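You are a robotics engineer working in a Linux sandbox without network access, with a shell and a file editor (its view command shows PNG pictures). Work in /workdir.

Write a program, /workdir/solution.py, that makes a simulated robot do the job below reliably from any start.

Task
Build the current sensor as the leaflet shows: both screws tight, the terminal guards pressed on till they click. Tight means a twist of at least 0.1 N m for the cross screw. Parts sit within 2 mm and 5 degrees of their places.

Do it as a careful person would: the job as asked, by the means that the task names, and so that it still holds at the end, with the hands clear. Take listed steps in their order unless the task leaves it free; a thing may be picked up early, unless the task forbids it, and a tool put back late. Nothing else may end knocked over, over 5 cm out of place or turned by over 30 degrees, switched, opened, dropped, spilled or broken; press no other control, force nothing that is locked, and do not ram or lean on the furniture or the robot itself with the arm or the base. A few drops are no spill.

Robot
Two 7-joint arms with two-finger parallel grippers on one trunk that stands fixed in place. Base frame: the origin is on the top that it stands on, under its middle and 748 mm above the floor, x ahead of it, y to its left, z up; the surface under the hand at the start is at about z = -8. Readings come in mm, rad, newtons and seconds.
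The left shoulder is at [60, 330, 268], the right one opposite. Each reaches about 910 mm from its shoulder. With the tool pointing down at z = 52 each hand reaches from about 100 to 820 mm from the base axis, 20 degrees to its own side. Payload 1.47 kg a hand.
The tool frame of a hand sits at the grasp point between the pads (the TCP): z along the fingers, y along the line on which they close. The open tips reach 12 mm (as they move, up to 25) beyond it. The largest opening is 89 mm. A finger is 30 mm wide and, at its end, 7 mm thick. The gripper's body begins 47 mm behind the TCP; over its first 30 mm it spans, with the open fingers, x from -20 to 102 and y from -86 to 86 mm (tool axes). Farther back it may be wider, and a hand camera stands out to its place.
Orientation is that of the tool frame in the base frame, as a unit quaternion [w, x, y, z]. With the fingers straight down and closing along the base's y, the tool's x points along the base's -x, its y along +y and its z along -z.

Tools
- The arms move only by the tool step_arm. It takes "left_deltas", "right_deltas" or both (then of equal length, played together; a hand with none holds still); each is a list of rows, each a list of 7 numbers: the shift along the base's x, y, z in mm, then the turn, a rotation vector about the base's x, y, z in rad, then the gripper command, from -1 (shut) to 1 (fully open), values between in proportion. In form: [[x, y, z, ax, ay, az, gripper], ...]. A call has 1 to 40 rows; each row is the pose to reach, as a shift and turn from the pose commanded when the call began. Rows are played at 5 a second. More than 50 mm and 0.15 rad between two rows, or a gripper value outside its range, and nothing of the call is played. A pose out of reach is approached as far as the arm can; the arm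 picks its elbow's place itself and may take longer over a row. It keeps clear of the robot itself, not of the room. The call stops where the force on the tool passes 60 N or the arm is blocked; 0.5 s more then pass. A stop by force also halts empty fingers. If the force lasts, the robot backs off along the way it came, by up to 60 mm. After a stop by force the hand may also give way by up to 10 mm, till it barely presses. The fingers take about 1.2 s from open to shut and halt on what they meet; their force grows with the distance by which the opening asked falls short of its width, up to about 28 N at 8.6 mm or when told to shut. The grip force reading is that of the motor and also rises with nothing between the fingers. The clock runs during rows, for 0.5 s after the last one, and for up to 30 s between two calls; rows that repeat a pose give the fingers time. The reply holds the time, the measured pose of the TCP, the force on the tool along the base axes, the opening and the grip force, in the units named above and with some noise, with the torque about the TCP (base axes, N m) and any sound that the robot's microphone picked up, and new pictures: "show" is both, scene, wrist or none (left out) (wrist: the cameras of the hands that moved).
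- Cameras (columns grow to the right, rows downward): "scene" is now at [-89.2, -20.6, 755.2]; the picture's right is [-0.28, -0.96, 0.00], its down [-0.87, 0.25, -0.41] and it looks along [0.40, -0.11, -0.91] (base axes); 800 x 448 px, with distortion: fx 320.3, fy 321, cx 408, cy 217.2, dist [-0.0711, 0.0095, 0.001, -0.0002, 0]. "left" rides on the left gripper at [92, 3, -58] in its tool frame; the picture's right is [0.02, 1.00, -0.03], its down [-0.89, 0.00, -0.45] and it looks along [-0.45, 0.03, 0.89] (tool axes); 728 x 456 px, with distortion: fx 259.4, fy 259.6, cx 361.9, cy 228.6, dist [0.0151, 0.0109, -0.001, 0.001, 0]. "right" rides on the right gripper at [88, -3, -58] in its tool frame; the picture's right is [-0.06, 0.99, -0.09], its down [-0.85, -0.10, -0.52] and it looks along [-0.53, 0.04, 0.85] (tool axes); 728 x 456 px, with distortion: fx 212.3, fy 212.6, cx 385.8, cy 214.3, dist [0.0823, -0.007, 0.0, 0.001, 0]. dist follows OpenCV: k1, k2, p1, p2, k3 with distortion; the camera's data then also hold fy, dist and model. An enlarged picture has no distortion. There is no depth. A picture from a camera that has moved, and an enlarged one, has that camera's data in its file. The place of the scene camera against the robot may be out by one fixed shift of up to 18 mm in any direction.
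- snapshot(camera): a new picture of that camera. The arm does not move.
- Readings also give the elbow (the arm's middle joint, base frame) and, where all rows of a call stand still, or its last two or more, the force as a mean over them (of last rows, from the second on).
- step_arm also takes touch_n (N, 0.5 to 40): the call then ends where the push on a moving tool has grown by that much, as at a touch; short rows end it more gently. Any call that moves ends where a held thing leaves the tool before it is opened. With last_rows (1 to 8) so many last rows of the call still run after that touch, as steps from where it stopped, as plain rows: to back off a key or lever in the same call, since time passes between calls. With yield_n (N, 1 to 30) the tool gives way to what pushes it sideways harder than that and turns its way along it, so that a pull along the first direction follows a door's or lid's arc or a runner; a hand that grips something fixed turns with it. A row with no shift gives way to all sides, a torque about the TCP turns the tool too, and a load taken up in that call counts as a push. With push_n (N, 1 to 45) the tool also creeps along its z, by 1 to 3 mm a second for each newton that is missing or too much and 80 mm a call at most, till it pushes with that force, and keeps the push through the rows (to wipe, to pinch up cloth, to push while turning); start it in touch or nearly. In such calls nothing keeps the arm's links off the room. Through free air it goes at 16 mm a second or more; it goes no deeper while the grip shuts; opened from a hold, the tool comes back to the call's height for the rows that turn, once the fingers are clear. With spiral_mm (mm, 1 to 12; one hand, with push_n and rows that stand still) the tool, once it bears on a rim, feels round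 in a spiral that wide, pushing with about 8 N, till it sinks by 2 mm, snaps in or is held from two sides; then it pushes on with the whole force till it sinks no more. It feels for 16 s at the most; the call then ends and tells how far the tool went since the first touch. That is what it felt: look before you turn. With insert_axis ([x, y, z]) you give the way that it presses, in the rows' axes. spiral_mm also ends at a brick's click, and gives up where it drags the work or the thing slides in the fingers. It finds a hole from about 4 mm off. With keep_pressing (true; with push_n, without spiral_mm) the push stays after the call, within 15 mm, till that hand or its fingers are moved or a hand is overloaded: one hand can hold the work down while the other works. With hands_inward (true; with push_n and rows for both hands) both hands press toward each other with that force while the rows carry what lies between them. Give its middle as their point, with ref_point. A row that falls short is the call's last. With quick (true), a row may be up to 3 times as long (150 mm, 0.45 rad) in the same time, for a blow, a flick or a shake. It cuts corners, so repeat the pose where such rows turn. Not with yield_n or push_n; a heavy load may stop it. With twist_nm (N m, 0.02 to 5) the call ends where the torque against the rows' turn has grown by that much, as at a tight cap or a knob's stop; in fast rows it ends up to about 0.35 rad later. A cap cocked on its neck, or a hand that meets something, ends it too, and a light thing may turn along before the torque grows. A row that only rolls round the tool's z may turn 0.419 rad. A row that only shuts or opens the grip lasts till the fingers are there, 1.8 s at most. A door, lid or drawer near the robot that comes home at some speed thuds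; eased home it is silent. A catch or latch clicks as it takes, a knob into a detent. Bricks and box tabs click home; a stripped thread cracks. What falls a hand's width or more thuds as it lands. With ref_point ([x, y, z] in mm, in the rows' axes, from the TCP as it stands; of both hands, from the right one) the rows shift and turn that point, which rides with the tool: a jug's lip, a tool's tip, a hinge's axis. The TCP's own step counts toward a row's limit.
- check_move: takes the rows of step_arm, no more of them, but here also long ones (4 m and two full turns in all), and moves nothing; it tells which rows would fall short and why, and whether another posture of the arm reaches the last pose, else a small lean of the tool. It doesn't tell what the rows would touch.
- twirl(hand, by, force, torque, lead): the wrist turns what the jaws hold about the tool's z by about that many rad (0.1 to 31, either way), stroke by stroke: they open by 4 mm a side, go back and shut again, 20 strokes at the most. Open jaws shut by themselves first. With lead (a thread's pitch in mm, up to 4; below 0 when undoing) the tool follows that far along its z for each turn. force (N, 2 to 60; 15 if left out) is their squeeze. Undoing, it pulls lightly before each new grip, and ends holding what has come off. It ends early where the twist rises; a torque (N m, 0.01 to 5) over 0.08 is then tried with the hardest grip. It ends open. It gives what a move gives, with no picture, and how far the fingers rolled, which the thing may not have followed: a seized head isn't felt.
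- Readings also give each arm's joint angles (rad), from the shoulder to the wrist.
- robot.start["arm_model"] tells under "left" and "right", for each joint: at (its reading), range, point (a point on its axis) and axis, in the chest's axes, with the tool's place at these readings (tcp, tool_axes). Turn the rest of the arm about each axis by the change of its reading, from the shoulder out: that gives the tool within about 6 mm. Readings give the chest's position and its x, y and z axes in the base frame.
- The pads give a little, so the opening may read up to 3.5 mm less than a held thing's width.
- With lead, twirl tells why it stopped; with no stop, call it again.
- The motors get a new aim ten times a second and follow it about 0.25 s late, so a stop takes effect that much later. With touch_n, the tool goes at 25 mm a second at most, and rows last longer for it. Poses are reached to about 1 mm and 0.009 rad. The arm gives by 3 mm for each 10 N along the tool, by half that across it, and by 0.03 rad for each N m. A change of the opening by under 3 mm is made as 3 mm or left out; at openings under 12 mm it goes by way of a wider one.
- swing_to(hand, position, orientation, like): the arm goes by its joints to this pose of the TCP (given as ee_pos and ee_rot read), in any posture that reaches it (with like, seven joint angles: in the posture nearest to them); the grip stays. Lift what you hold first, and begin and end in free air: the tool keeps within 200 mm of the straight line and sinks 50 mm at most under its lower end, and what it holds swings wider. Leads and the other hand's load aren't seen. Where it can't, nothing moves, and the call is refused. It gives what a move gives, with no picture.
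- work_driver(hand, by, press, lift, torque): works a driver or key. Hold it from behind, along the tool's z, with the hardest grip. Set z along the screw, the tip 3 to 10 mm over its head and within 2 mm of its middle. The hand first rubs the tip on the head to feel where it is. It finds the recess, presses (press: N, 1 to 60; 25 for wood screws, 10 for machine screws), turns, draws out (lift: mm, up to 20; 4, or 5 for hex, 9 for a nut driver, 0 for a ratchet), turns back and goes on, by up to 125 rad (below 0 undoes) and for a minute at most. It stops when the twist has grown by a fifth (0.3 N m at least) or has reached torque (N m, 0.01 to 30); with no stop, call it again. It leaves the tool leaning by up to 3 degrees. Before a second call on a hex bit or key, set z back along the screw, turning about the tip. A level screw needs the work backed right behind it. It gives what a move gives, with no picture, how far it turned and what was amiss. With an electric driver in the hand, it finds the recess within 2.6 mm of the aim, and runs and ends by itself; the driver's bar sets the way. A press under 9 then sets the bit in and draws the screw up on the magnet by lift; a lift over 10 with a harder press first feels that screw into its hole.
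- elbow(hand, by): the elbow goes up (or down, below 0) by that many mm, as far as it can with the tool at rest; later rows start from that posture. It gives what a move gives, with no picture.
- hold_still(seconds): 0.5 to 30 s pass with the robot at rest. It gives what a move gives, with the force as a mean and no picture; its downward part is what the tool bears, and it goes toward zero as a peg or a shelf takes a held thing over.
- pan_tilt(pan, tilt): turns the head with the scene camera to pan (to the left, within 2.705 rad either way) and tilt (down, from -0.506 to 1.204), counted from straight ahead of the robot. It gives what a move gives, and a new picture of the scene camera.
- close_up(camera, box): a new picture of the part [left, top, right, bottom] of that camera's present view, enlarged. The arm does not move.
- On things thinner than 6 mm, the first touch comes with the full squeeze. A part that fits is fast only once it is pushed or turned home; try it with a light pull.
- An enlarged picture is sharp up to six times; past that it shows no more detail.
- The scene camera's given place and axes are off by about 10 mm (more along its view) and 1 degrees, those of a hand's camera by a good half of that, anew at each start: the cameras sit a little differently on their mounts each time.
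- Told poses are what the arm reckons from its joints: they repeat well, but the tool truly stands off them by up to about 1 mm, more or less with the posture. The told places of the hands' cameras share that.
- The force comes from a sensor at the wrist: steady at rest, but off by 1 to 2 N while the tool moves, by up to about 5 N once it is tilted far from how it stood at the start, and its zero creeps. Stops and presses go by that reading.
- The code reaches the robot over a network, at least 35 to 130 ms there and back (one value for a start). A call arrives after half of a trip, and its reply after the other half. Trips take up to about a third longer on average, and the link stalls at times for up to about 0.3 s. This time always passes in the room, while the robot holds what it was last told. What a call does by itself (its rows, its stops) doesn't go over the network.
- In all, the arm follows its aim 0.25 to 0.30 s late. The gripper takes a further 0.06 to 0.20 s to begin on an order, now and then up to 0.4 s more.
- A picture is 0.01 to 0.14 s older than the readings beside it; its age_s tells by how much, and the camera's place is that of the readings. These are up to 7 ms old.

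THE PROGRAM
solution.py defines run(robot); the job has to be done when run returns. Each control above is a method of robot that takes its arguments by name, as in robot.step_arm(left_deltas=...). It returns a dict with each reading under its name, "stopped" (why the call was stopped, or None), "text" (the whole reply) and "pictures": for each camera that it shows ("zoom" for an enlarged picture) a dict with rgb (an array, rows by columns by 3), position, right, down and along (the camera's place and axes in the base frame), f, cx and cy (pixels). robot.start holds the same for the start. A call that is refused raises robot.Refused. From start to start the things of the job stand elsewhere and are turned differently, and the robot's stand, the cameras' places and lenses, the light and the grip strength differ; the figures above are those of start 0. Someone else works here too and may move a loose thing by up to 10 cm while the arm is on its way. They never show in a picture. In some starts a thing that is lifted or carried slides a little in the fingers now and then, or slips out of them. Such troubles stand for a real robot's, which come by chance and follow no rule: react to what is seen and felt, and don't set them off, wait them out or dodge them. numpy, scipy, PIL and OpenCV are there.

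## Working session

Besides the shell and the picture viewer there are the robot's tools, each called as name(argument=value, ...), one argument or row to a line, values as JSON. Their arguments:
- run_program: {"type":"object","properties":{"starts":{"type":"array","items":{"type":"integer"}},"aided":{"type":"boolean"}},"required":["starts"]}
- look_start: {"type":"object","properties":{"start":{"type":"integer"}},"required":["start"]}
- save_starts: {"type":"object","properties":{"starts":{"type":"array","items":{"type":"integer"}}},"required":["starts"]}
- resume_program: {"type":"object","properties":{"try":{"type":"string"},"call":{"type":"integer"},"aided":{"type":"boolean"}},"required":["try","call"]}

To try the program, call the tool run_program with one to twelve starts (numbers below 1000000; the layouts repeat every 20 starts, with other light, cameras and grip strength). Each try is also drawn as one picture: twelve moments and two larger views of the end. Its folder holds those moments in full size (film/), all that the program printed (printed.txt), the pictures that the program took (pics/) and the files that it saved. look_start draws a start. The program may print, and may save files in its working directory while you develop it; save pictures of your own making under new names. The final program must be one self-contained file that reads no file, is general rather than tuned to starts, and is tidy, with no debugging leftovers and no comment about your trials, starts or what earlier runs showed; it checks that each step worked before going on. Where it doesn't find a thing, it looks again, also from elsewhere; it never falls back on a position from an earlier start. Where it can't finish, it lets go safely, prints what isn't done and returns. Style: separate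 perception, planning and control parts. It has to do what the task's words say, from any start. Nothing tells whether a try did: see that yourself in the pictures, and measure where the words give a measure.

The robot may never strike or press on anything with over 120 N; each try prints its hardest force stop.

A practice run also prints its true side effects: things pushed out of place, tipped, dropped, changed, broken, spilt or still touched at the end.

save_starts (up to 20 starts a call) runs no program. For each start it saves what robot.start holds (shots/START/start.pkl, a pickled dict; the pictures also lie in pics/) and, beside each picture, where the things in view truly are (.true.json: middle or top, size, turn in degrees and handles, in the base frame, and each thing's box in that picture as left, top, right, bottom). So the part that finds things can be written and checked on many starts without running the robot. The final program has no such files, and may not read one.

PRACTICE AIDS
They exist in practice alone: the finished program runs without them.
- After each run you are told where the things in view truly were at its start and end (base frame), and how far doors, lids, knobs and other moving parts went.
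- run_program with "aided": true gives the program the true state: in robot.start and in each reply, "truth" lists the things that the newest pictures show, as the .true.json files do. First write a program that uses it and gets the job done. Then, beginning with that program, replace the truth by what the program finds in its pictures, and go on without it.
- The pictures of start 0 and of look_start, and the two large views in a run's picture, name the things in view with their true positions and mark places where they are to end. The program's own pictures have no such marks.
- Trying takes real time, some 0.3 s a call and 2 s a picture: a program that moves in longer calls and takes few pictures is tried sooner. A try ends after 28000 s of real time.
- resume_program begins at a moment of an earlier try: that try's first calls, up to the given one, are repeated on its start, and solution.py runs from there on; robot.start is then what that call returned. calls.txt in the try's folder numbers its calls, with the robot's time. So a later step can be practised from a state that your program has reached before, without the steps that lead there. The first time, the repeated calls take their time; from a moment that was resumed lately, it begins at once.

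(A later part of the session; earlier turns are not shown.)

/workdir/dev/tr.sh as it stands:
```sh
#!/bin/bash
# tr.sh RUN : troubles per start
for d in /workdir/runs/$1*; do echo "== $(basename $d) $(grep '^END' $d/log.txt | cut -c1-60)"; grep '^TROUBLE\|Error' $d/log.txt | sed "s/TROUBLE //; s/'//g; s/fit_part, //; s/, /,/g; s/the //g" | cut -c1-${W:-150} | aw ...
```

```bash
cd /workdir; cat solution.py | head -40; ls runs | tail -20; df -h . | tail -1
```

```text
exec(open('/workdir/dev/dlib.py').read())
RESUME=None
def run(robot):
    robot=Spy(robot); SPY.append(robot); todo=list(steps())
    if RESUME: rig,world=load_state(robot,glob.glob('/workdir/runs/%s*/state_%d.pkl'%RESUME)[0]); todo=todo[1:]
    else: world=World(); rig=Rig(robot,world)
    try: build(rig,world,todo); finish(rig,world)
    except Exception: log(traceback.format_exc()); print('CRASHED')
    log('END real',round(time.time()-robot.t0),'cpu',round(time.process_time()),'left',[n for n,_ in todo]); pickle.dump(KEPT,open('kept.pkl','wb'))
035_start122
035_start123
035_start125
035_start127
035_start129
035_start130
035_start132
035_start133
035_start144
035_start146
037_start150
037_start153
037_start170
037_start173
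038_start153
038_start173
039_start153
039_start173
040_start153
041_start153
/dev/vda        252G  6.9G   75G   9% /
```

run_program(
  starts=[134,135,136,137,138,139,143,164,190,152,193,148],
)

```text
start 134: the program ran to its end; ended at 1633 s after 1048 calls; force stops 0; side effects: none; picture: runs/042_start134/film.png
truly, at the start (base frame, mm): steel core middle [196.0, 63.0, 10.0], turned -153.0 degrees; copper bar middle [337.0, 252.0, 1.0], turned -88.0 degrees; sensing block middle [275.0, 93.0, 6.0], turned 100.0 degrees; steel core middle [431.0, 345.0, 10.0], turned -160.0 degrees; copper bar middle [464.0, 203.0, 8.0], turned -83.0 degrees; sensing block middle [155.0, 71.0, 6.0], turned 67.0 degrees; steel core middle [125.0, 177.0, 10.0], turned 64.0 degrees; copper bar middle [333.0, 137.0, 8.0], turned -85.0 degrees; sensing block middle [235.0, 199.0, 6.0], turned 12.0 degrees; long circuit board middle [328.0, -287.0, 16.0], turned -46.0 degrees; sensor hood middle [457.0, -255.0, 10.0], turned -94.0 degrees; cross screw middle [367.0, -382.0, 3.0], turned 161.0 degrees; terminal guard middle [237.0, -260.0, 6.0], turned -71.0 degrees; cross screw middle [250.0, -123.0, 3.0], turned -120.0 degrees; terminal guard middle [138.0, -124.0, 6.0], turned 111.0 degrees; current sensor base middle [345.0, -49.0, 26.0], turned -86.0 degrees
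truly, at the end (base frame, mm): steel core middle [341.0, -6.0, 24.0], turned 94.0 degrees; copper bar middle [341.0, -5.0, 21.0], turned -86.0 degrees; sensing block middle [341.0, -5.0, 30.0], turned -86.0 degrees; steel core middle [344.0, -48.0, 24.0], turned 94.0 degrees; copper bar middle [347.0, -90.0, 21.0], turned 94.0 degrees; copper bar middle [344.0, -48.0, 21.0], turned -86.0 degrees; sensing block middle [345.0, -48.0, 30.0], turned -86.0 degrees; long circuit board middle [344.0, -48.0, 47.0], turned -85.0 degrees; sensor hood middle [344.0, -48.0, 36.0], turned -86.0 degrees; cross screw middle [339.0, 22.0, 43.0], turned 36.0 degrees; terminal guard middle [386.0, -45.0, 30.0], turned 94.0 degrees; cross screw middle [350.0, -118.0, 43.0], turned 88.0 degrees; terminal guard middle [303.0, -51.0, 30.0], turned -86.0 degrees; capacitor middle [599.0, 351.0, 22.0], turned -94.0 degrees; capacitor middle [596.0, 305.0, 22.0], turned -91.0 degrees; heat sink middle [585.0, 520.0, 12.0], turned -89.0 degrees
The current sensor is built.

start 135: the program ran to its end; ended at 1748 s after 1107 calls; force stops 0; side effects: none; picture: runs/042_start135/film.png
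truly, at the start (base frame, mm): steel core middle [158.0, 196.0, 2.0], turned 99.0 degrees; copper bar middle [432.0, 254.0, 4.0], turned -79.0 degrees; sensing block middle [244.0, 98.0, -3.0], turned 87.0 degrees; steel core middle [241.0, 176.0, 2.0], turned -64.0 degrees; copper bar middle [417.0, 179.0, 4.0], turned -105.0 degrees; sensing block middle [144.0, 22.0, -3.0], turned 146.0 degrees; steel core middle [342.0, 173.0, 2.0], turned -36.0 degrees; copper bar middle [389.0, 117.0, -8.0], turned -98.0 degrees; sensing block middle [185.0, 292.0, -3.0], turned 172.0 degrees; long circuit board middle [256.0, -232.0, 7.0], turned -133.0 degrees; sensor hood middle [340.0, -378.0, 2.0], turned 174.0 degrees; cross screw middle [254.0, -28.0, -6.0], turned 35.0 degrees; terminal guard middle [187.0, -225.0, -3.0], turned -95.0 degrees; cross screw middle [345.0, -239.0, -6.0], turned 173.0 degrees; terminal guard middle [156.0, -131.0, -3.0], turned 26.0 degrees; cross screwdriver middle [457.0, -143.0, 5.0], turned -105.0 degrees
truly, at the end (base frame, mm): copper bar middle [323.0, -71.0, 13.0], turned -97.0 degrees; sensing block middle [334.0, 18.0, 22.0], turned -96.0 degrees; steel core middle [329.0, -26.0, 16.0], turned -97.0 degrees; copper bar middle [334.0, 18.0, 13.0], turned 83.0 degrees; steel core middle [323.0, -71.0, 16.0], turned -97.0 degrees; copper bar middle [329.0, -26.0, 13.0], turned -97.0 degrees; sensing block middle [323.0, -71.0, 22.0], turned -97.0 degrees; long circuit board middle [329.0, -26.0, 40.0], turned -97.0 degrees; sensor hood middle [329.0, -26.0, 28.0], turned -97.0 degrees; cross screw middle [319.0, -100.0, 36.0], turned -78.0 degrees; terminal guard middle [372.0, -32.0, 22.0], turned 83.0 degrees; cross screw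 middle [337.0, 47.0, 36.0], turned 18.0 degrees; terminal guard middle [285.0, -21.0, 22.0], turned -97.0 degrees; capacitor middle [581.0, 272.0, 13.0], turned -119.0 degrees; capacitor middle [604.0, 309.0, 13.0], turned -122.0 degrees; cross screwdriver middle [458.0, -145.0, 5.0], turned -105.0 degrees
The current sensor is built.

start 136: the program ran to its end; ended at 3348 s after 2842 calls; force stops 0; side effects: none; picture: runs/042_start136/film.png
truly, at the start (base frame, mm): steel core middle [149.0, -8.0, 3.0], turned -7.0 degrees; copper bar middle [373.0, 239.0, 1.0], turned -89.0 degrees; sensing block middle [471.0, 277.0, -2.0], turned -125.0 degrees; steel core middle [171.0, 222.0, 3.0], turned -90.0 degrees; copper bar middle [417.0, 176.0, 5.0], turned -99.0 degrees; sensing block middle [263.0, 145.0, -2.0], turned -87.0 degrees; steel core middle [238.0, 331.0, 3.0], turned 126.0 degrees; copper bar middle [457.0, 150.0, 5.0], turned -101.0 degrees; sensing block middle [148.0, 104.0, -2.0], turned -112.0 degrees; long circuit board middle [182.0, -224.0, 1.0], turned 153.0 degrees; sensor hood middle [434.0, -388.0, 2.0], turned 64.0 degrees; cross screw middle [312.0, -375.0, -5.0], turned -120.0 degrees; terminal guard middle [125.0, -125.0, -2.0], turned -36.0 degrees; cross screw middle [428.0, -75.0, -5.0], turned 138.0 degrees; terminal guard middle [279.0, -246.0, -2.0], turned -82.0 degrees; current sensor base middle [352.0, -39.0, 18.0], turned -91.0 degrees
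truly, at the end (base frame, mm): copper bar middle [352.0, -38.0, 14.0], turned -91.0 degrees; copper bar middle [352.0, 6.0, 14.0], turned -91.0 degrees; copper bar middle [352.0, -82.0, 14.0], turned 89.0 degrees; long circuit board middle [352.0, -38.0, 41.0], turned -91.0 degrees; sensor hood middle [351.0, -38.0, 29.0], turned -91.0 degrees; cross screw middle [353.0, 36.0, 36.0], turned 35.0 degrees; terminal guard middle [280.0, 180.0, -2.0], turned -36.0 degrees; cross screw middle [431.0, -53.0, -5.0], turned 138.0 degrees; terminal guard middle [279.0, -246.0, -2.0], turned -82.0 degrees; current sensor base middle [352.0, -38.0, 18.0], turned -91.0 degrees; cross screwdriver middle [487.0, -33.0, 6.0], turned -106.0 degrees; leaflet middle [673.0, -127.0, 121.0], turned -90.0 degrees; capacitor middle [609.0, 329.0, 13.0], turned -96.0 degrees; capacitor middle [604.0, 283.0, 13.0], turned -93.0 degrees
CRASHED

start 137: the program ran to its end; ended at 3550 s after 3103 calls; force stops 0; side effects: none; picture: runs/042_start137/film.png
truly, at the start (base frame, mm): steel core middle [298.0, 65.0, 10.0], turned 134.0 degrees; copper bar middle [404.0, 91.0, 1.0], turned -70.0 degrees; sensing block middle [198.0, 80.0, 6.0], turned -147.0 degrees; steel core middle [123.0, -31.0, 10.0], turned 167.0 degrees; copper bar middle [444.0, -21.0, 13.0], turned -74.0 degrees; sensing block middle [192.0, -85.0, 6.0], turned -29.0 degrees; steel core middle [174.0, -278.0, 10.0], turned 47.0 degrees; copper bar middle [313.0, -63.0, 1.0], turned -80.0 degrees; sensing block middle [273.0, -131.0, 6.0], turned -90.0 degrees; long circuit board middle [278.0, -564.0, 9.0], turned 108.0 degrees; cross screw middle [497.0, -40.0, 3.0], turned 72.0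 degrees; terminal guard middle [406.0, -445.0, 5.0], turned -96.0 degrees; terminal guard middle [437.0, -557.0, 5.0], turned 27.0 degrees; cross screwdriver middle [462.0, -304.0, 14.0], turned -92.0 degrees; leaflet middle [632.0, -254.0, 133.0], turned -89.0 degrees; current sensor base middle [362.0, -227.0, 26.0], turned -92.0 degrees
truly, at the end (base frame, mm): copper bar middle [365.0, -183.0, 21.0], turned -92.0 degrees; copper bar middle [362.0, -270.0, 21.0], turned -92.0 degrees; steel core middle [362.0, -270.0, 24.0], turned 88.0 degrees; copper bar middle [363.0, -227.0, 21.0], turned -92.0 degrees; long circuit board middle [353.0, -226.0, 48.0], turned -92.0 degrees; sensor hood middle [261.0, 20.0, 10.0], turned -91.0 degrees; cross screw middle [496.0, -40.0, 3.0], turned 115.0 degrees; terminal guard middle [406.0, -445.0, 5.0], turned -96.0 degrees; cross screw middle [232.0, -314.0, 3.0], turned -96.0 degrees; terminal guard middle [437.0, -557.0, 5.0], turned 27.0 degrees; current sensor base middle [363.0, -227.0, 26.0], turned -92.0 degrees; cross screwdriver middle [462.0, -304.0, 14.0], turned -92.0 degrees; leaflet middle [632.0, -254.0, 133.0], turned -89.0 degrees
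CRASHED

start 138: the program ran to its end; ended at 1632 s after 1060 calls; force stops 0; side effects: none; picture: runs/042_start138/film.png
truly, at the start (base frame, mm): steel core middle [239.0, 363.0, 3.0], turned 176.0 degrees; copper bar middle [354.0, 295.0, -7.0], turned -53.0 degrees; sensing block middle [238.0, -96.0, -1.0], turned -106.0 degrees; steel core middle [163.0, 232.0, 3.0], turned 125.0 degrees; copper bar middle [400.0, 256.0, 5.0], turned -97.0 degrees; sensing block middle [258.0, 162.0, -1.0], turned 31.0 degrees; steel core middle [467.0, -62.0, 3.0], turned 106.0 degrees; copper bar middle [444.0, 183.0, 5.0], turned -66.0 degrees; sensing block middle [78.0, 181.0, -1.0], turned -132.0 degrees; long circuit board middle [367.0, -172.0, 10.0], turned 39.0 degrees; sensor hood middle [77.0, -172.0, 3.0], turned -76.0 degrees; terminal guard middle [184.0, -45.0, -2.0], turned -90.0 degrees; terminal guard middle [215.0, -338.0, -2.0], turned -52.0 degrees; capacitor middle [573.0, 360.0, 13.0], turned -60.0 degrees; capacitor middle [594.0, 322.0, 13.0], turned -57.0 degrees; capacitor middle [611.0, 387.0, 13.0], turned -57.0 degrees
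truly, at the end (base frame, mm): steel core middle [367.0, -45.0, 17.0], turned 96.0 degrees; copper bar middle [358.0, 42.0, 14.0], turned 96.0 degrees; copper bar middle [367.0, -45.0, 14.0], turned -84.0 degrees; sensing block middle [358.0, 43.0, 23.0], turned -84.0 degrees; steel core middle [358.0, 42.0, 17.0], turned -84.0 degrees; copper bar middle [362.0, -1.0, 14.0], turned -84.0 degrees; long circuit board middle [362.0, -1.0, 41.0], turned -84.0 degrees; sensor hood middle [362.0, -1.0, 29.0], turned -83.0 degrees; cross screw middle [355.0, 71.0, 36.0], turned -57.0 degrees; terminal guard middle [320.0, -6.0, 23.0], turned 96.0 degrees; cross screw middle [370.0, -74.0, 36.0], turned 20.0 degrees; terminal guard middle [405.0, 3.0, 23.0], turned 95.0 degrees; capacitor middle [573.0, 360.0, 13.0], turned -60.0 degrees; capacitor middle [594.0, 322.0, 13.0], turned -57.0 degrees; capacitor middle [611.0, 387.0, 13.0], turned -57.0 degrees; heat sink middle [583.0, 543.0, 6.0], turned -72.0 degrees
The current sensor is built.

start 139: the program ran to its end; ended at 2523 s after 1656 calls; force stops 0; side effects: none; picture: runs/042_start139/film.png
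truly, at the start (base frame, mm): steel core middle [266.0, 200.0, 6.0], turned 157.0 degrees; copper bar middle [381.0, 280.0, -4.0], turned -105.0 degrees; sensing block middle [255.0, 353.0, 1.0], turned 71.0 degrees; steel core middle [122.0, -9.0, 6.0], turned -48.0 degrees; copper bar middle [340.0, 108.0, -4.0], turned -84.0 degrees; sensing block middle [144.0, 225.0, 1.0], turned -2.0 degrees; steel core middle [242.0, 249.0, 6.0], turned -29.0 degrees; copper bar middle [390.0, 177.0, 8.0], turned -96.0 degrees; sensing block middle [203.0, 34.0, 1.0], turned -135.0 degrees; long circuit board middle [301.0, -281.0, 9.0], turned -111.0 degrees; sensor hood middle [415.0, -310.0, 5.0], turned -67.0 degrees; terminal guard middle [132.0, -132.0, 1.0], turned 154.0 degrees; cross screw middle [428.0, 83.0, -2.0], turned 68.0 degrees; terminal guard middle [618.0, -274.0, 1.0], turned -93.0 degrees; leaflet middle [622.0, 32.0, 126.0], turned -88.0 degrees; current sensor base middle [343.0, -38.0, 21.0], turned -84.0 degrees
truly, at the end (base frame, mm): copper bar middle [338.0, 5.0, 17.0], turned -84.0 degrees; copper bar middle [342.0, -38.0, 17.0], turned -84.0 degrees; copper bar middle [347.0, -81.0, 17.0], turned 96.0 degrees; long circuit board middle [342.0, -38.0, 43.0], turned -84.0 degrees; sensor hood middle [342.0, -38.0, 32.0], turned -84.0 degrees; cross screw middle [350.0, -109.0, 39.0], turned 31.0 degrees; terminal guard middle [300.0, -43.0, 26.0], turned -83.0 degrees; cross screw middle [334.0, 33.0, 39.0], turned 29.0 degrees; terminal guard middle [384.0, -33.0, 26.0], turned 96.0 degrees; capacitor middle [531.0, 377.0, 16.0], turned -88.0 degrees; capacitor middle [532.0, 336.0, 16.0], turned -85.0 degrees; heat sink middle [544.0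, 516.0, 9.0], turned -90.0 degrees; capacitor middle [576.0, 383.0, 16.0], turned -85.0 degrees; parts bin middle [576.0, 360.0, 32.0], turned -86.0 degrees; capacitor middle [578.0, 340.0, 16.0], turned -87.0 degrees; parts bin middle [575.0, 515.0, 32.0], turned -92.0 degrees
The current sensor is built.

start 143: the program ran to its end; ended at 1776 s after 1199 calls; force stops 0; side effects: none; picture: runs/042_start143/film.png
truly, at the start (base frame, mm): steel core middle [224.0, 324.0, 3.0], turned -85.0 degrees; copper bar middle [477.0, 418.0, -6.0], turned -99.0 degrees; sensing block middle [280.0, 466.0, -1.0], turned -70.0 degrees; steel core middle [310.0, 366.0, 3.0], turned -64.0 degrees; copper bar middle [420.0, 331.0, 6.0], turned -107.0 degrees; sensing block middle [377.0, 446.0, -1.0], turned -67.0 degrees; steel core middle [164.0, -93.0, 3.0], turned -24.0 degrees; copper bar middle [409.0, 281.0, 6.0], turned -92.0 degrees; sensing block middle [257.0, 29.0, -1.0], turned -2.0 degrees; long circuit board middle [329.0, -91.0, 10.0], turned -61.0 degrees; sensor hood middle [453.0, -253.0, 3.0], turned 72.0 degrees; cross screw middle [261.0, 362.0, -4.0], turned 147.0 degrees; terminal guard middle [103.0, -188.0, -1.0], turned 142.0 degrees; cross screw middle [138.0, 209.0, -4.0], turned 42.0 degrees; terminal guard middle [147.0, 59.0, -1.0], turned -62.0 degrees; leaflet middle [626.0, 89.0, 131.0], turned -92.0 degrees
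truly, at the end (base frame, mm): steel core middle [347.0, 70.0, 17.0], turned -89.0 degrees; copper bar middle [346.0, 154.0, 14.0], turned 91.0 degrees; sensing block middle [347.0, 70.0, 23.0], turned 91.0 degrees; steel core middle [346.0, 153.0, 17.0], turned 91.0 degrees; copper bar middle [347.0, 70.0, 14.0], turned 91.0 degrees; sensing block middle [347.0, 153.0, 23.0], turned 91.0 degrees; copper bar middle [347.0, 112.0, 14.0], turned 91.0 degrees; sensing block middle [347.0, 112.0, 23.0], turned -89.0 degrees; long circuit board middle [347.0, 112.0, 40.0], turned -89.0 degrees; sensor hood middle [346.0, 111.0, 29.0], turned -89.0 degrees; cross screw middle [346.0, 181.0, 36.0], turned -85.0 degrees; terminal guard middle [305.0, 111.0, 23.0], turned -89.0 degrees; cross screw middle [347.0, 42.0, 36.0], turned -45.0 degrees; terminal guard middle [387.0, 112.0, 23.0], turned 91.0 degrees; capacitor middle [608.0, 445.0, 14.0], turned -101.0 degrees; current sensor base middle [346.0, 112.0, 19.0], turned -89.0 degrees
The current sensor is built.

start 164: the program ran to its end; ended at 2361 s after 1544 calls; force stops 0; side effects: none; picture: runs/042_start164/film.png
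truly, at the start (base frame, mm): steel core middle [246.0, -89.0, 5.0], turned -21.0 degrees; copper bar middle [520.0, 245.0, -5.0], turned -98.0 degrees; sensing block middle [143.0, -114.0, 0.0], turned 162.0 degrees; steel core middle [278.0, 60.0, 5.0], turned -30.0 degrees; copper bar middle [347.0, 208.0, -5.0], turned -115.0 degrees; sensing block middle [404.0, 316.0, 0.0], turned -165.0 degrees; steel core middle [192.0, -102.0, 5.0], turned 32.0 degrees; copper bar middle [425.0, 124.0, 7.0], turned -75.0 degrees; sensing block middle [461.0, 61.0, 0.0], turned -81.0 degrees; long circuit board middle [23.0, -161.0, 3.0], turned 107.0 degrees; sensor hood middle [499.0, -375.0, 5.0], turned -98.0 degrees; cross screw middle [272.0, -200.0, -3.0], turned -156.0 degrees; terminal guard middle [150.0, -263.0, 0.0], turned -79.0 degrees; cross screw middle [316.0, 97.0, -3.0], turned -20.0 degrees; terminal guard middle [366.0, -182.0, 0.0], turned -12.0 degrees; leaflet middle [631.0, -56.0, 120.0], turned -97.0 degrees
truly, at the end (base frame, mm): copper bar middle [359.0, -94.0, 16.0], turned 85.0 degrees; copper bar middle [367.0, -6.0, 16.0], turned 85.0 degrees; sensing block middle [367.0, -7.0, 25.0], turned -95.0 degrees; copper bar middle [363.0, -50.0, 16.0], turned -95.0 degrees; sensing block middle [359.0, -94.0, 25.0], turned 85.0 degrees; long circuit board middle [363.0, -50.0, 43.0], turned -95.0 degrees; sensor hood middle [363.0, -51.0, 31.0], turned -96.0 degrees; cross screw middle [356.0, -123.0, 38.0], turned -97.0 degrees; terminal guard middle [320.0, -47.0, 25.0], turned -95.0 degrees; cross screw middle [369.0, 22.0, 38.0], turned 23.0 degrees; terminal guard middle [406.0, -54.0, 25.0], turned -95.0 degrees; cross screwdriver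 middle [486.0, -153.0, 8.0], turned -94.0 degrees
The current sensor is built.

start 190: the program ran to its end; ended at 1785 s after 1250 calls; force stops 0; side effects: none; picture: runs/042_start190/film.png
truly, at the start (base frame, mm): steel core middle [75.0, 131.0, 4.0], turned 58.0 degrees; copper bar middle [354.0, 328.0, 7.0], turned -89.0 degrees; sensing block middle [-5.0, 102.0, 0.0], turned -121.0 degrees; steel core middle [309.0, 262.0, 4.0], turned 106.0 degrees; copper bar middle [380.0, 291.0, 7.0], turned -100.0 degrees; sensing block middle [166.0, 405.0, 0.0], turned 103.0 degrees; steel core middle [174.0, 208.0, 4.0], turned -175.0 degrees; copper bar middle [360.0, 220.0, 7.0], turned -84.0 degrees; sensing block middle [167.0, 157.0, 0.0], turned 27.0 degrees; long circuit board middle [246.0, -328.0, 3.0], turned 35.0 degrees; sensor hood middle [122.0, -147.0, 4.0], turned -14.0 degrees; terminal guard middle [116.0, 18.0, 0.0], turned 132.0 degrees; terminal guard middle [365.0, -214.0, 0.0], turned -103.0 degrees; leaflet middle [614.0, 96.0, 129.0], turned -86.0 degrees; cross screwdriver middle [454.0, 55.0, 8.0], turned -76.0 degrees; current sensor base middle [325.0, 40.0, 20.0], turned -88.0 degrees
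truly, at the end (base frame, mm): copper bar middle [325.0, 40.0, 15.0], turned -87.0 degrees; copper bar middle [323.0, 85.0, 15.0], turned 93.0 degrees; sensing block middle [327.0, -5.0, 25.0], turned -88.0 degrees; copper bar middle [327.0, -4.0, 15.0], turned -87.0 degrees; long circuit board middle [325.0, 40.0, 43.0], turned -88.0 degrees; sensor hood middle [325.0, 40.0, 31.0], turned -87.0 degrees; cross screw middle [328.0, -34.0, 38.0], turned 15.0 degrees; terminal guard middle [369.0, 42.0, 25.0], turned -87.0 degrees; cross screw middle [322.0, 114.0, 38.0], turned -148.0 degrees; terminal guard middle [281.0, 38.0, 25.0], turned 92.0 degrees; capacitor middle [586.0, 395.0, 15.0], turned -87.0 degrees; capacitor middle [586.0, 439.0, 15.0], turned -91.0 degrees; heat sink middle [552.0, 579.0, 7.0], turned -95.0 degrees; capacitor middle [630.0, 397.0, 15.0], turned -89.0 degrees; capacitor middle [630.0, 442.0, 15.0], turned -87.0 degrees; parts bin middle [582.0, 575.0, 28.0], turned -96.0 degrees
The current sensor is built.

start 152: the program ran to its end; ended at 2721 s after 1992 calls; force stops 0; side effects: none; picture: runs/042_start152/film.png
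truly, at the start (base frame, mm): steel core middle [506.0, 211.0, 10.0], turned -53.0 degrees; copper bar middle [504.0, 368.0, 9.0], turned -112.0 degrees; sensing block middle [227.0, 176.0, 6.0], turned 122.0 degrees; steel core middle [268.0, 297.0, 10.0], turned 157.0 degrees; copper bar middle [457.0, 295.0, 13.0], turned -89.0 degrees; sensing block middle [160.0, 136.0, 6.0], turned 141.0 degrees; steel core middle [416.0, 464.0, 10.0], turned -114.0 degrees; copper bar middle [411.0, 248.0, 1.0], turned -103.0 degrees; sensing block middle [251.0, -46.0, 6.0], turned -95.0 degrees; long circuit board middle [173.0, -168.0, 9.0], turned 42.0 degrees; sensor hood middle [415.0, -268.0, 10.0], turned 104.0 degrees; cross screw middle [278.0, 181.0, 3.0], turned 176.0 degrees; terminal guard middle [97.0, 8.0, 5.0], turned 110.0 degrees; cross screw middle [399.0, -104.0, 3.0], turned -125.0 degrees; terminal guard middle [285.0, -159.0, 5.0], turned 100.0 degrees; cross screwdriver middle [498.0, 81.0, 13.0], turned -91.0 degrees
truly, at the end (base frame, mm): steel core middle [372.0, 133.0, 24.0], turned 89.0 degrees; copper bar middle [372.0, 133.0, 21.0], turned -92.0 degrees; sensing block middle [371.0, 91.0, 30.0], turned 89.0 degrees; steel core middle [370.0, 49.0, 24.0], turned -92.0 degrees; copper bar middle [369.0, 49.0, 21.0], turned 88.0 degrees; steel core middle [371.0, 91.0, 24.0], turned -91.0 degrees; copper bar middle [371.0, 91.0, 21.0], turned 88.0 degrees; long circuit board middle [371.0, 91.0, 47.0], turned -92.0 degrees; sensor hood middle [371.0, 91.0, 36.0], turned -91.0 degrees; cross screw middle [369.0, 21.0, 43.0], turned -95.0 degrees; terminal guard middle [97.0, 8.0, 5.0], turned 110.0 degrees; cross screw middle [373.0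, 161.0, 43.0], turned -88.0 degrees; terminal guard middle [285.0, -159.0, 5.0], turned 100.0 degrees; cross screwdriver middle [316.0, 22.0, 75.0], turned 98.0 degrees; current sensor base middle [371.0, 91.0, 26.0], turned -92.0 degrees; leaflet middle [668.0, 98.0, 134.0], turned -88.0 degrees
Gave up because the screwdriver did not come between the fingers. Not done: tightening the screws, putting the screwdriver back, terminal guard 1, terminal guard 2, centring the sensor in the fixture.
The hands could not be parked: the screwdriver did not come between the fingers.

start 193: the program ran to its end; ended at 3122 s after 1148 calls; force stops 0; side effects: cs hood is still touched; picture: runs/042_start193/film.png
truly, at the start (base frame, mm): steel core middle [269.0, 9.0, 8.0], turned -77.0 degrees; copper bar middle [454.0, 264.0, -2.0], turned -84.0 degrees; sensing block middle [294.0, 71.0, 3.0], turned 45.0 degrees; steel core middle [294.0, 125.0, 8.0], turned -6.0 degrees; copper bar middle [426.0, 190.0, 10.0], turned -78.0 degrees; sensing block middle [315.0, 185.0, 3.0], turned -45.0 degrees; steel core middle [105.0, 233.0, 8.0], turned -115.0 degrees; copper bar middle [379.0, 109.0, 7.0], turned -57.0 degrees; sensing block middle [225.0, 20.0, 3.0], turned -26.0 degrees; long circuit board middle [184.0, -204.0, 13.0], turned 13.0 degrees; sensor hood middle [478.0, -299.0, 7.0], turned -25.0 degrees; cross screw middle [302.0, -123.0, 0.0], turned 45.0 degrees; terminal guard middle [120.0, -202.0, 4.0], turned -25.0 degrees; cross screw middle [164.0, -71.0, 0.0], turned 161.0 degrees; terminal guard middle [246.0, -327.0, 3.0], turned 163.0 degrees; current sensor base middle [379.0, -62.0, 23.0], turned -84.0 degrees
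truly, at the end (base frame, mm): steel core middle [374.0, -18.0, 22.0], turned 96.0 degrees; copper bar middle [383.0, -105.0, 19.0], turned 96.0 degrees; sensing block middle [383.0, -105.0, 28.0], turned -84.0 degrees; steel core middle [379.0, -61.0, 22.0], turned 96.0 degrees; copper bar middle [375.0, -18.0, 19.0], turned -84.0 degrees; sensing block middle [379.0, -61.0, 28.0], turned -84.0 degrees; copper bar middle [379.0, -62.0, 19.0], turned -85.0 degrees; sensing block middle [375.0, -18.0, 28.0], turned 97.0 degrees; long circuit board middle [379.0, -62.0, 45.0], turned -84.0 degrees; sensor hood middle [379.0, -61.0, 34.0], turned -85.0 degrees; cross screw middle [386.0, -134.0, 41.0], turned 101.0 degrees; terminal guard middle [200.0, 102.0, 3.0], turned 97.0 degrees; cross screw middle [372.0, 11.0, 41.0], turned 122.0 degrees; terminal guard middle [246.0, -327.0, 3.0], turned 163.0 degrees; current sensor base middle [379.0, -61.0, 23.0], turned -84.0 degrees; cross screwdriver middle [512.0, -53.0, 11.0], turned -91.0 degrees
CRASHED

start 148: the program ran to its end; ended at 1667 s after 1132 calls; force stops 0; side effects: none; picture: runs/042_start148/film.png
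truly, at the start (base frame, mm): steel core middle [422.0, 225.0, 5.0], turned 64.0 degrees; copper bar middle [392.0, 369.0, 7.0], turned -92.0 degrees; sensing block middle [351.0, 236.0, 0.0], turned 78.0 degrees; steel core middle [528.0, 305.0, 5.0], turned 177.0 degrees; copper bar middle [432.0, 341.0, 7.0], turned -78.0 degrees; steel core middle [457.0, 456.0, 5.0], turned 113.0 degrees; copper bar middle [418.0, 291.0, 7.0], turned -107.0 degrees; sensing block middle [246.0, 308.0, 0.0], turned -91.0 degrees; long circuit board middle [218.0, -160.0, 3.0], turned 159.0 degrees; sensor hood middle [439.0, -240.0, 4.0], turned 24.0 degrees; cross screw middle [226.0, -16.0, -3.0], turned -74.0 degrees; terminal guard middle [143.0, 4.0, 0.0], turned -74.0 degrees; cross screw middle [291.0, -92.0, -3.0], turned -20.0 degrees; terminal guard middle [115.0, -182.0, 0.0], turned -73.0 degrees; current sensor base middle [360.0, 89.0, 20.0], turned -88.0 degrees; capacitor middle [611.0, 451.0, 16.0], turned -78.0 degrees
truly, at the end (base frame, mm): steel core middle [359.0, 133.0, 18.0], turned 91.0 degrees; copper bar middle [360.0, 90.0, 16.0], turned 91.0 degrees; sensing block middle [360.0, 90.0, 24.0], turned 91.0 degrees; steel core middle [361.0, 48.0, 18.0], turned -89.0 degrees; copper bar middle [359.0, 133.0, 16.0], turned 91.0 degrees; steel core middle [360.0, 90.0, 18.0], turned -89.0 degrees; copper bar middle [360.0, 47.0, 16.0], turned 91.0 degrees; long circuit board middle [360.0, 91.0, 41.0], turned -89.0 degrees; sensor hood middle [360.0, 90.0, 30.0], turned -89.0 degrees; cross screw middle [361.0, 20.0, 37.0], turned -39.0 degrees; terminal guard middle [402.0, 92.0, 24.0], turned -89.0 degrees; cross screw middle [358.0, 161.0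, 37.0], turned -110.0 degrees; terminal guard middle [318.0, 90.0, 24.0], turned 91.0 degrees; capacitor middle [611.0, 451.0, 16.0], turned -78.0 degrees; capacitor middle [620.0, 407.0, 16.0], turned -75.0 degrees; current sensor base middle [360.0, 91.0, 20.0], turned -89.0 degrees
The current sensor is built.
```

```bash
cd /workdir; rm -rf runs/042*/pics; dev/tr.sh 042 2>&1 | cut -c1-220 | head -220
```

```text
== 042_start134 END real 3551 cpu 312 left []
== 042_start135 END real 3615 cpu 345 left []
  Unreachable(left arm finds no way to [184. 292.  86.]) [fetch,take,seize,travel] call 436
  Unreachable(left arm finds no way to [ 460. -130.  149.]) [tighten_screws,fetch,take,seize,travel] call 760
  Lost(screwdriver has slipped out of fingers) [tighten_screws,hand_over,travel,pass_through,play,check_load] call 783
== 042_start136 END real 6000 cpu 1344 left ['screw 2', 'tightening the scre
  Lost(core has slipped out of fingers) [put_in,insert,creep,<genexpr>,move,play,check_load] call 100
  Unreachable(left arm finds no way to [ 182. -216.  149.]) [fetch,take,seize,travel] call 606
  Lost(screw lies where no hand gets at it) [fetch] call 905
  Lost(screw is not where it seemed to be) [fetch,make_way,make_sure_of] call 1180 1354 1403
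  Lost(screw is not where it seemed to be) [fetch,take,seize,make_sure_of] call 2001
  Lost(screw did not come between fingers) [fetch,make_way,take,seize,grasp] call 2238
  Lost(screw is not where it seemed to be) [fetch,make_way,make_sure_of] call 2398 2611
  TimeoutError: real time
== 042_start137 END real 6012 cpu 897 left ['hood 1', 'screw 1', 'screw 2', 
  Unreachable(right arm finds no way to [ 173. -278.  104.]) [fetch,take,seize,travel] call 175
  Unreachable(left arm finds no way to [ 173. -277.   64.]) [fetch,make_way,take,seize,travel] call 201
  Trouble(hood does not go in) [put_in,insert] call 709 844 973 1104 1232 1382 1515 1643 1772 1910 2068
  Lost(hood has slipped out of fingers) [free_hands,lay_down,set_down,creep,<genexpr>,move,play,check_load] call 2071
  Trouble(hood does not go in) [put_in,insert] call 2223
  Lost(hood lies where no hand gets at it) [fetch] call 2474 2717 2959
  TimeoutError: real time
== 042_start138 END real 3450 cpu 320 left []
  Lost(hood has been moved) [fetch,take,seize] call 535
== 042_start139 END real 5264 cpu 721 left []
  Lost(core has slipped out of fingers) [put_in,insert,creep,<genexpr>,move,play,check_load] call 97
  Lost(core lies where no hand gets at it) [fetch] call 244
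  Unreachable(right arm did not get through: None) [fetch,make_way,lay_down,travel,pass_through] call 325
  Lost(hood has slipped out of fingers) [fetch,take,move,play,check_load] call 869
  Trouble(screw does not go in) [put_in,insert] call 1068
  Unreachable(left arm finds no way to [ 177. -282.   54.]) [fetch,make_way,take,seize,travel] call 1182
  Unreachable(left arm finds no way to [459. -86. 153.]) [tighten_screws,fetch,take,seize,travel] call 1277
== 042_start143 END real 4002 cpu 485 left []
  Lost(core has been moved) [fetch,take,seize] call 90
  Lost(screw is not where it seemed to be) [fetch,take,seize,make_sure_of] call 599
  Unreachable(left arm finds no way to [120. 211.  77.]) [fetch,take,seize,travel] call 690
  Lost(screw did not come between fingers) [fetch,make_way,take,seize,grasp] call 713
== 042_start148 END real 3778 cpu 312 left []
  Trouble(bar does not go in) [put_in,insert] call 313
== 042_start152 END real 5998 cpu 455 left ['tightening the screws', 'puttin
  Lost(core has been moved) [fetch,take,seize] call 88
  Lost(bar did not come between fingers) [fetch,take,seize,grasp] call 325
  Trouble(a screw does not get tight) [tighten_screws,drive] call 1360
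  Lost(screwdriver did not come between fingers) [free_hands,hand_over,grasp] call 1380 1396 1412 1428 1444 1460 1476 1492 1508 1524 1540 1556 1572 1588 1604 1620 1636 1652 1668 1684 1700 1717 1733 1749 1765 1781 1797 18
== 042_start164 END real 4864 cpu 641 left []
  Lost(core has slipped out of fingers) [put_in,insert,travel,pass_through,play,check_load] call 96 188
  Lost(core has slipped out of fingers) [put_in,insert,creep,<genexpr>,move,play,check_load] call 327
  Lost(sensing block has slipped out of fingers) [put_in,insert,travel,pass_through,play,check_load] call 654
  Lost(screw has slipped out of fingers) [put_in,insert,travel,pass_through,play,check_load] call 910
  Unreachable(left arm did not get through: None) [fetch,make_way,lay_down,travel,pass_through] call 1017
  Unreachable(left arm did not get through: None) [free_hands,lay_down,travel,pass_through] call 1019
  Lost(terminal guard has slipped out of fingers) [fetch,take,move,play,check_load] call 1262
== 042_start190 END real 3698 cpu 350 left []
  Trouble(bar does not go in) [put_in,insert] call 311
== 042_start193 END real 6046 cpu 420 left ['screw 2', 'tightening the screw
  Lost(core has slipped out of fingers) [put_in,insert,creep,<genexpr>,move,play,check_load] call 153
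  Lost(board has been moved) [fetch,take,seize] call 911
  TimeoutError: real time
```

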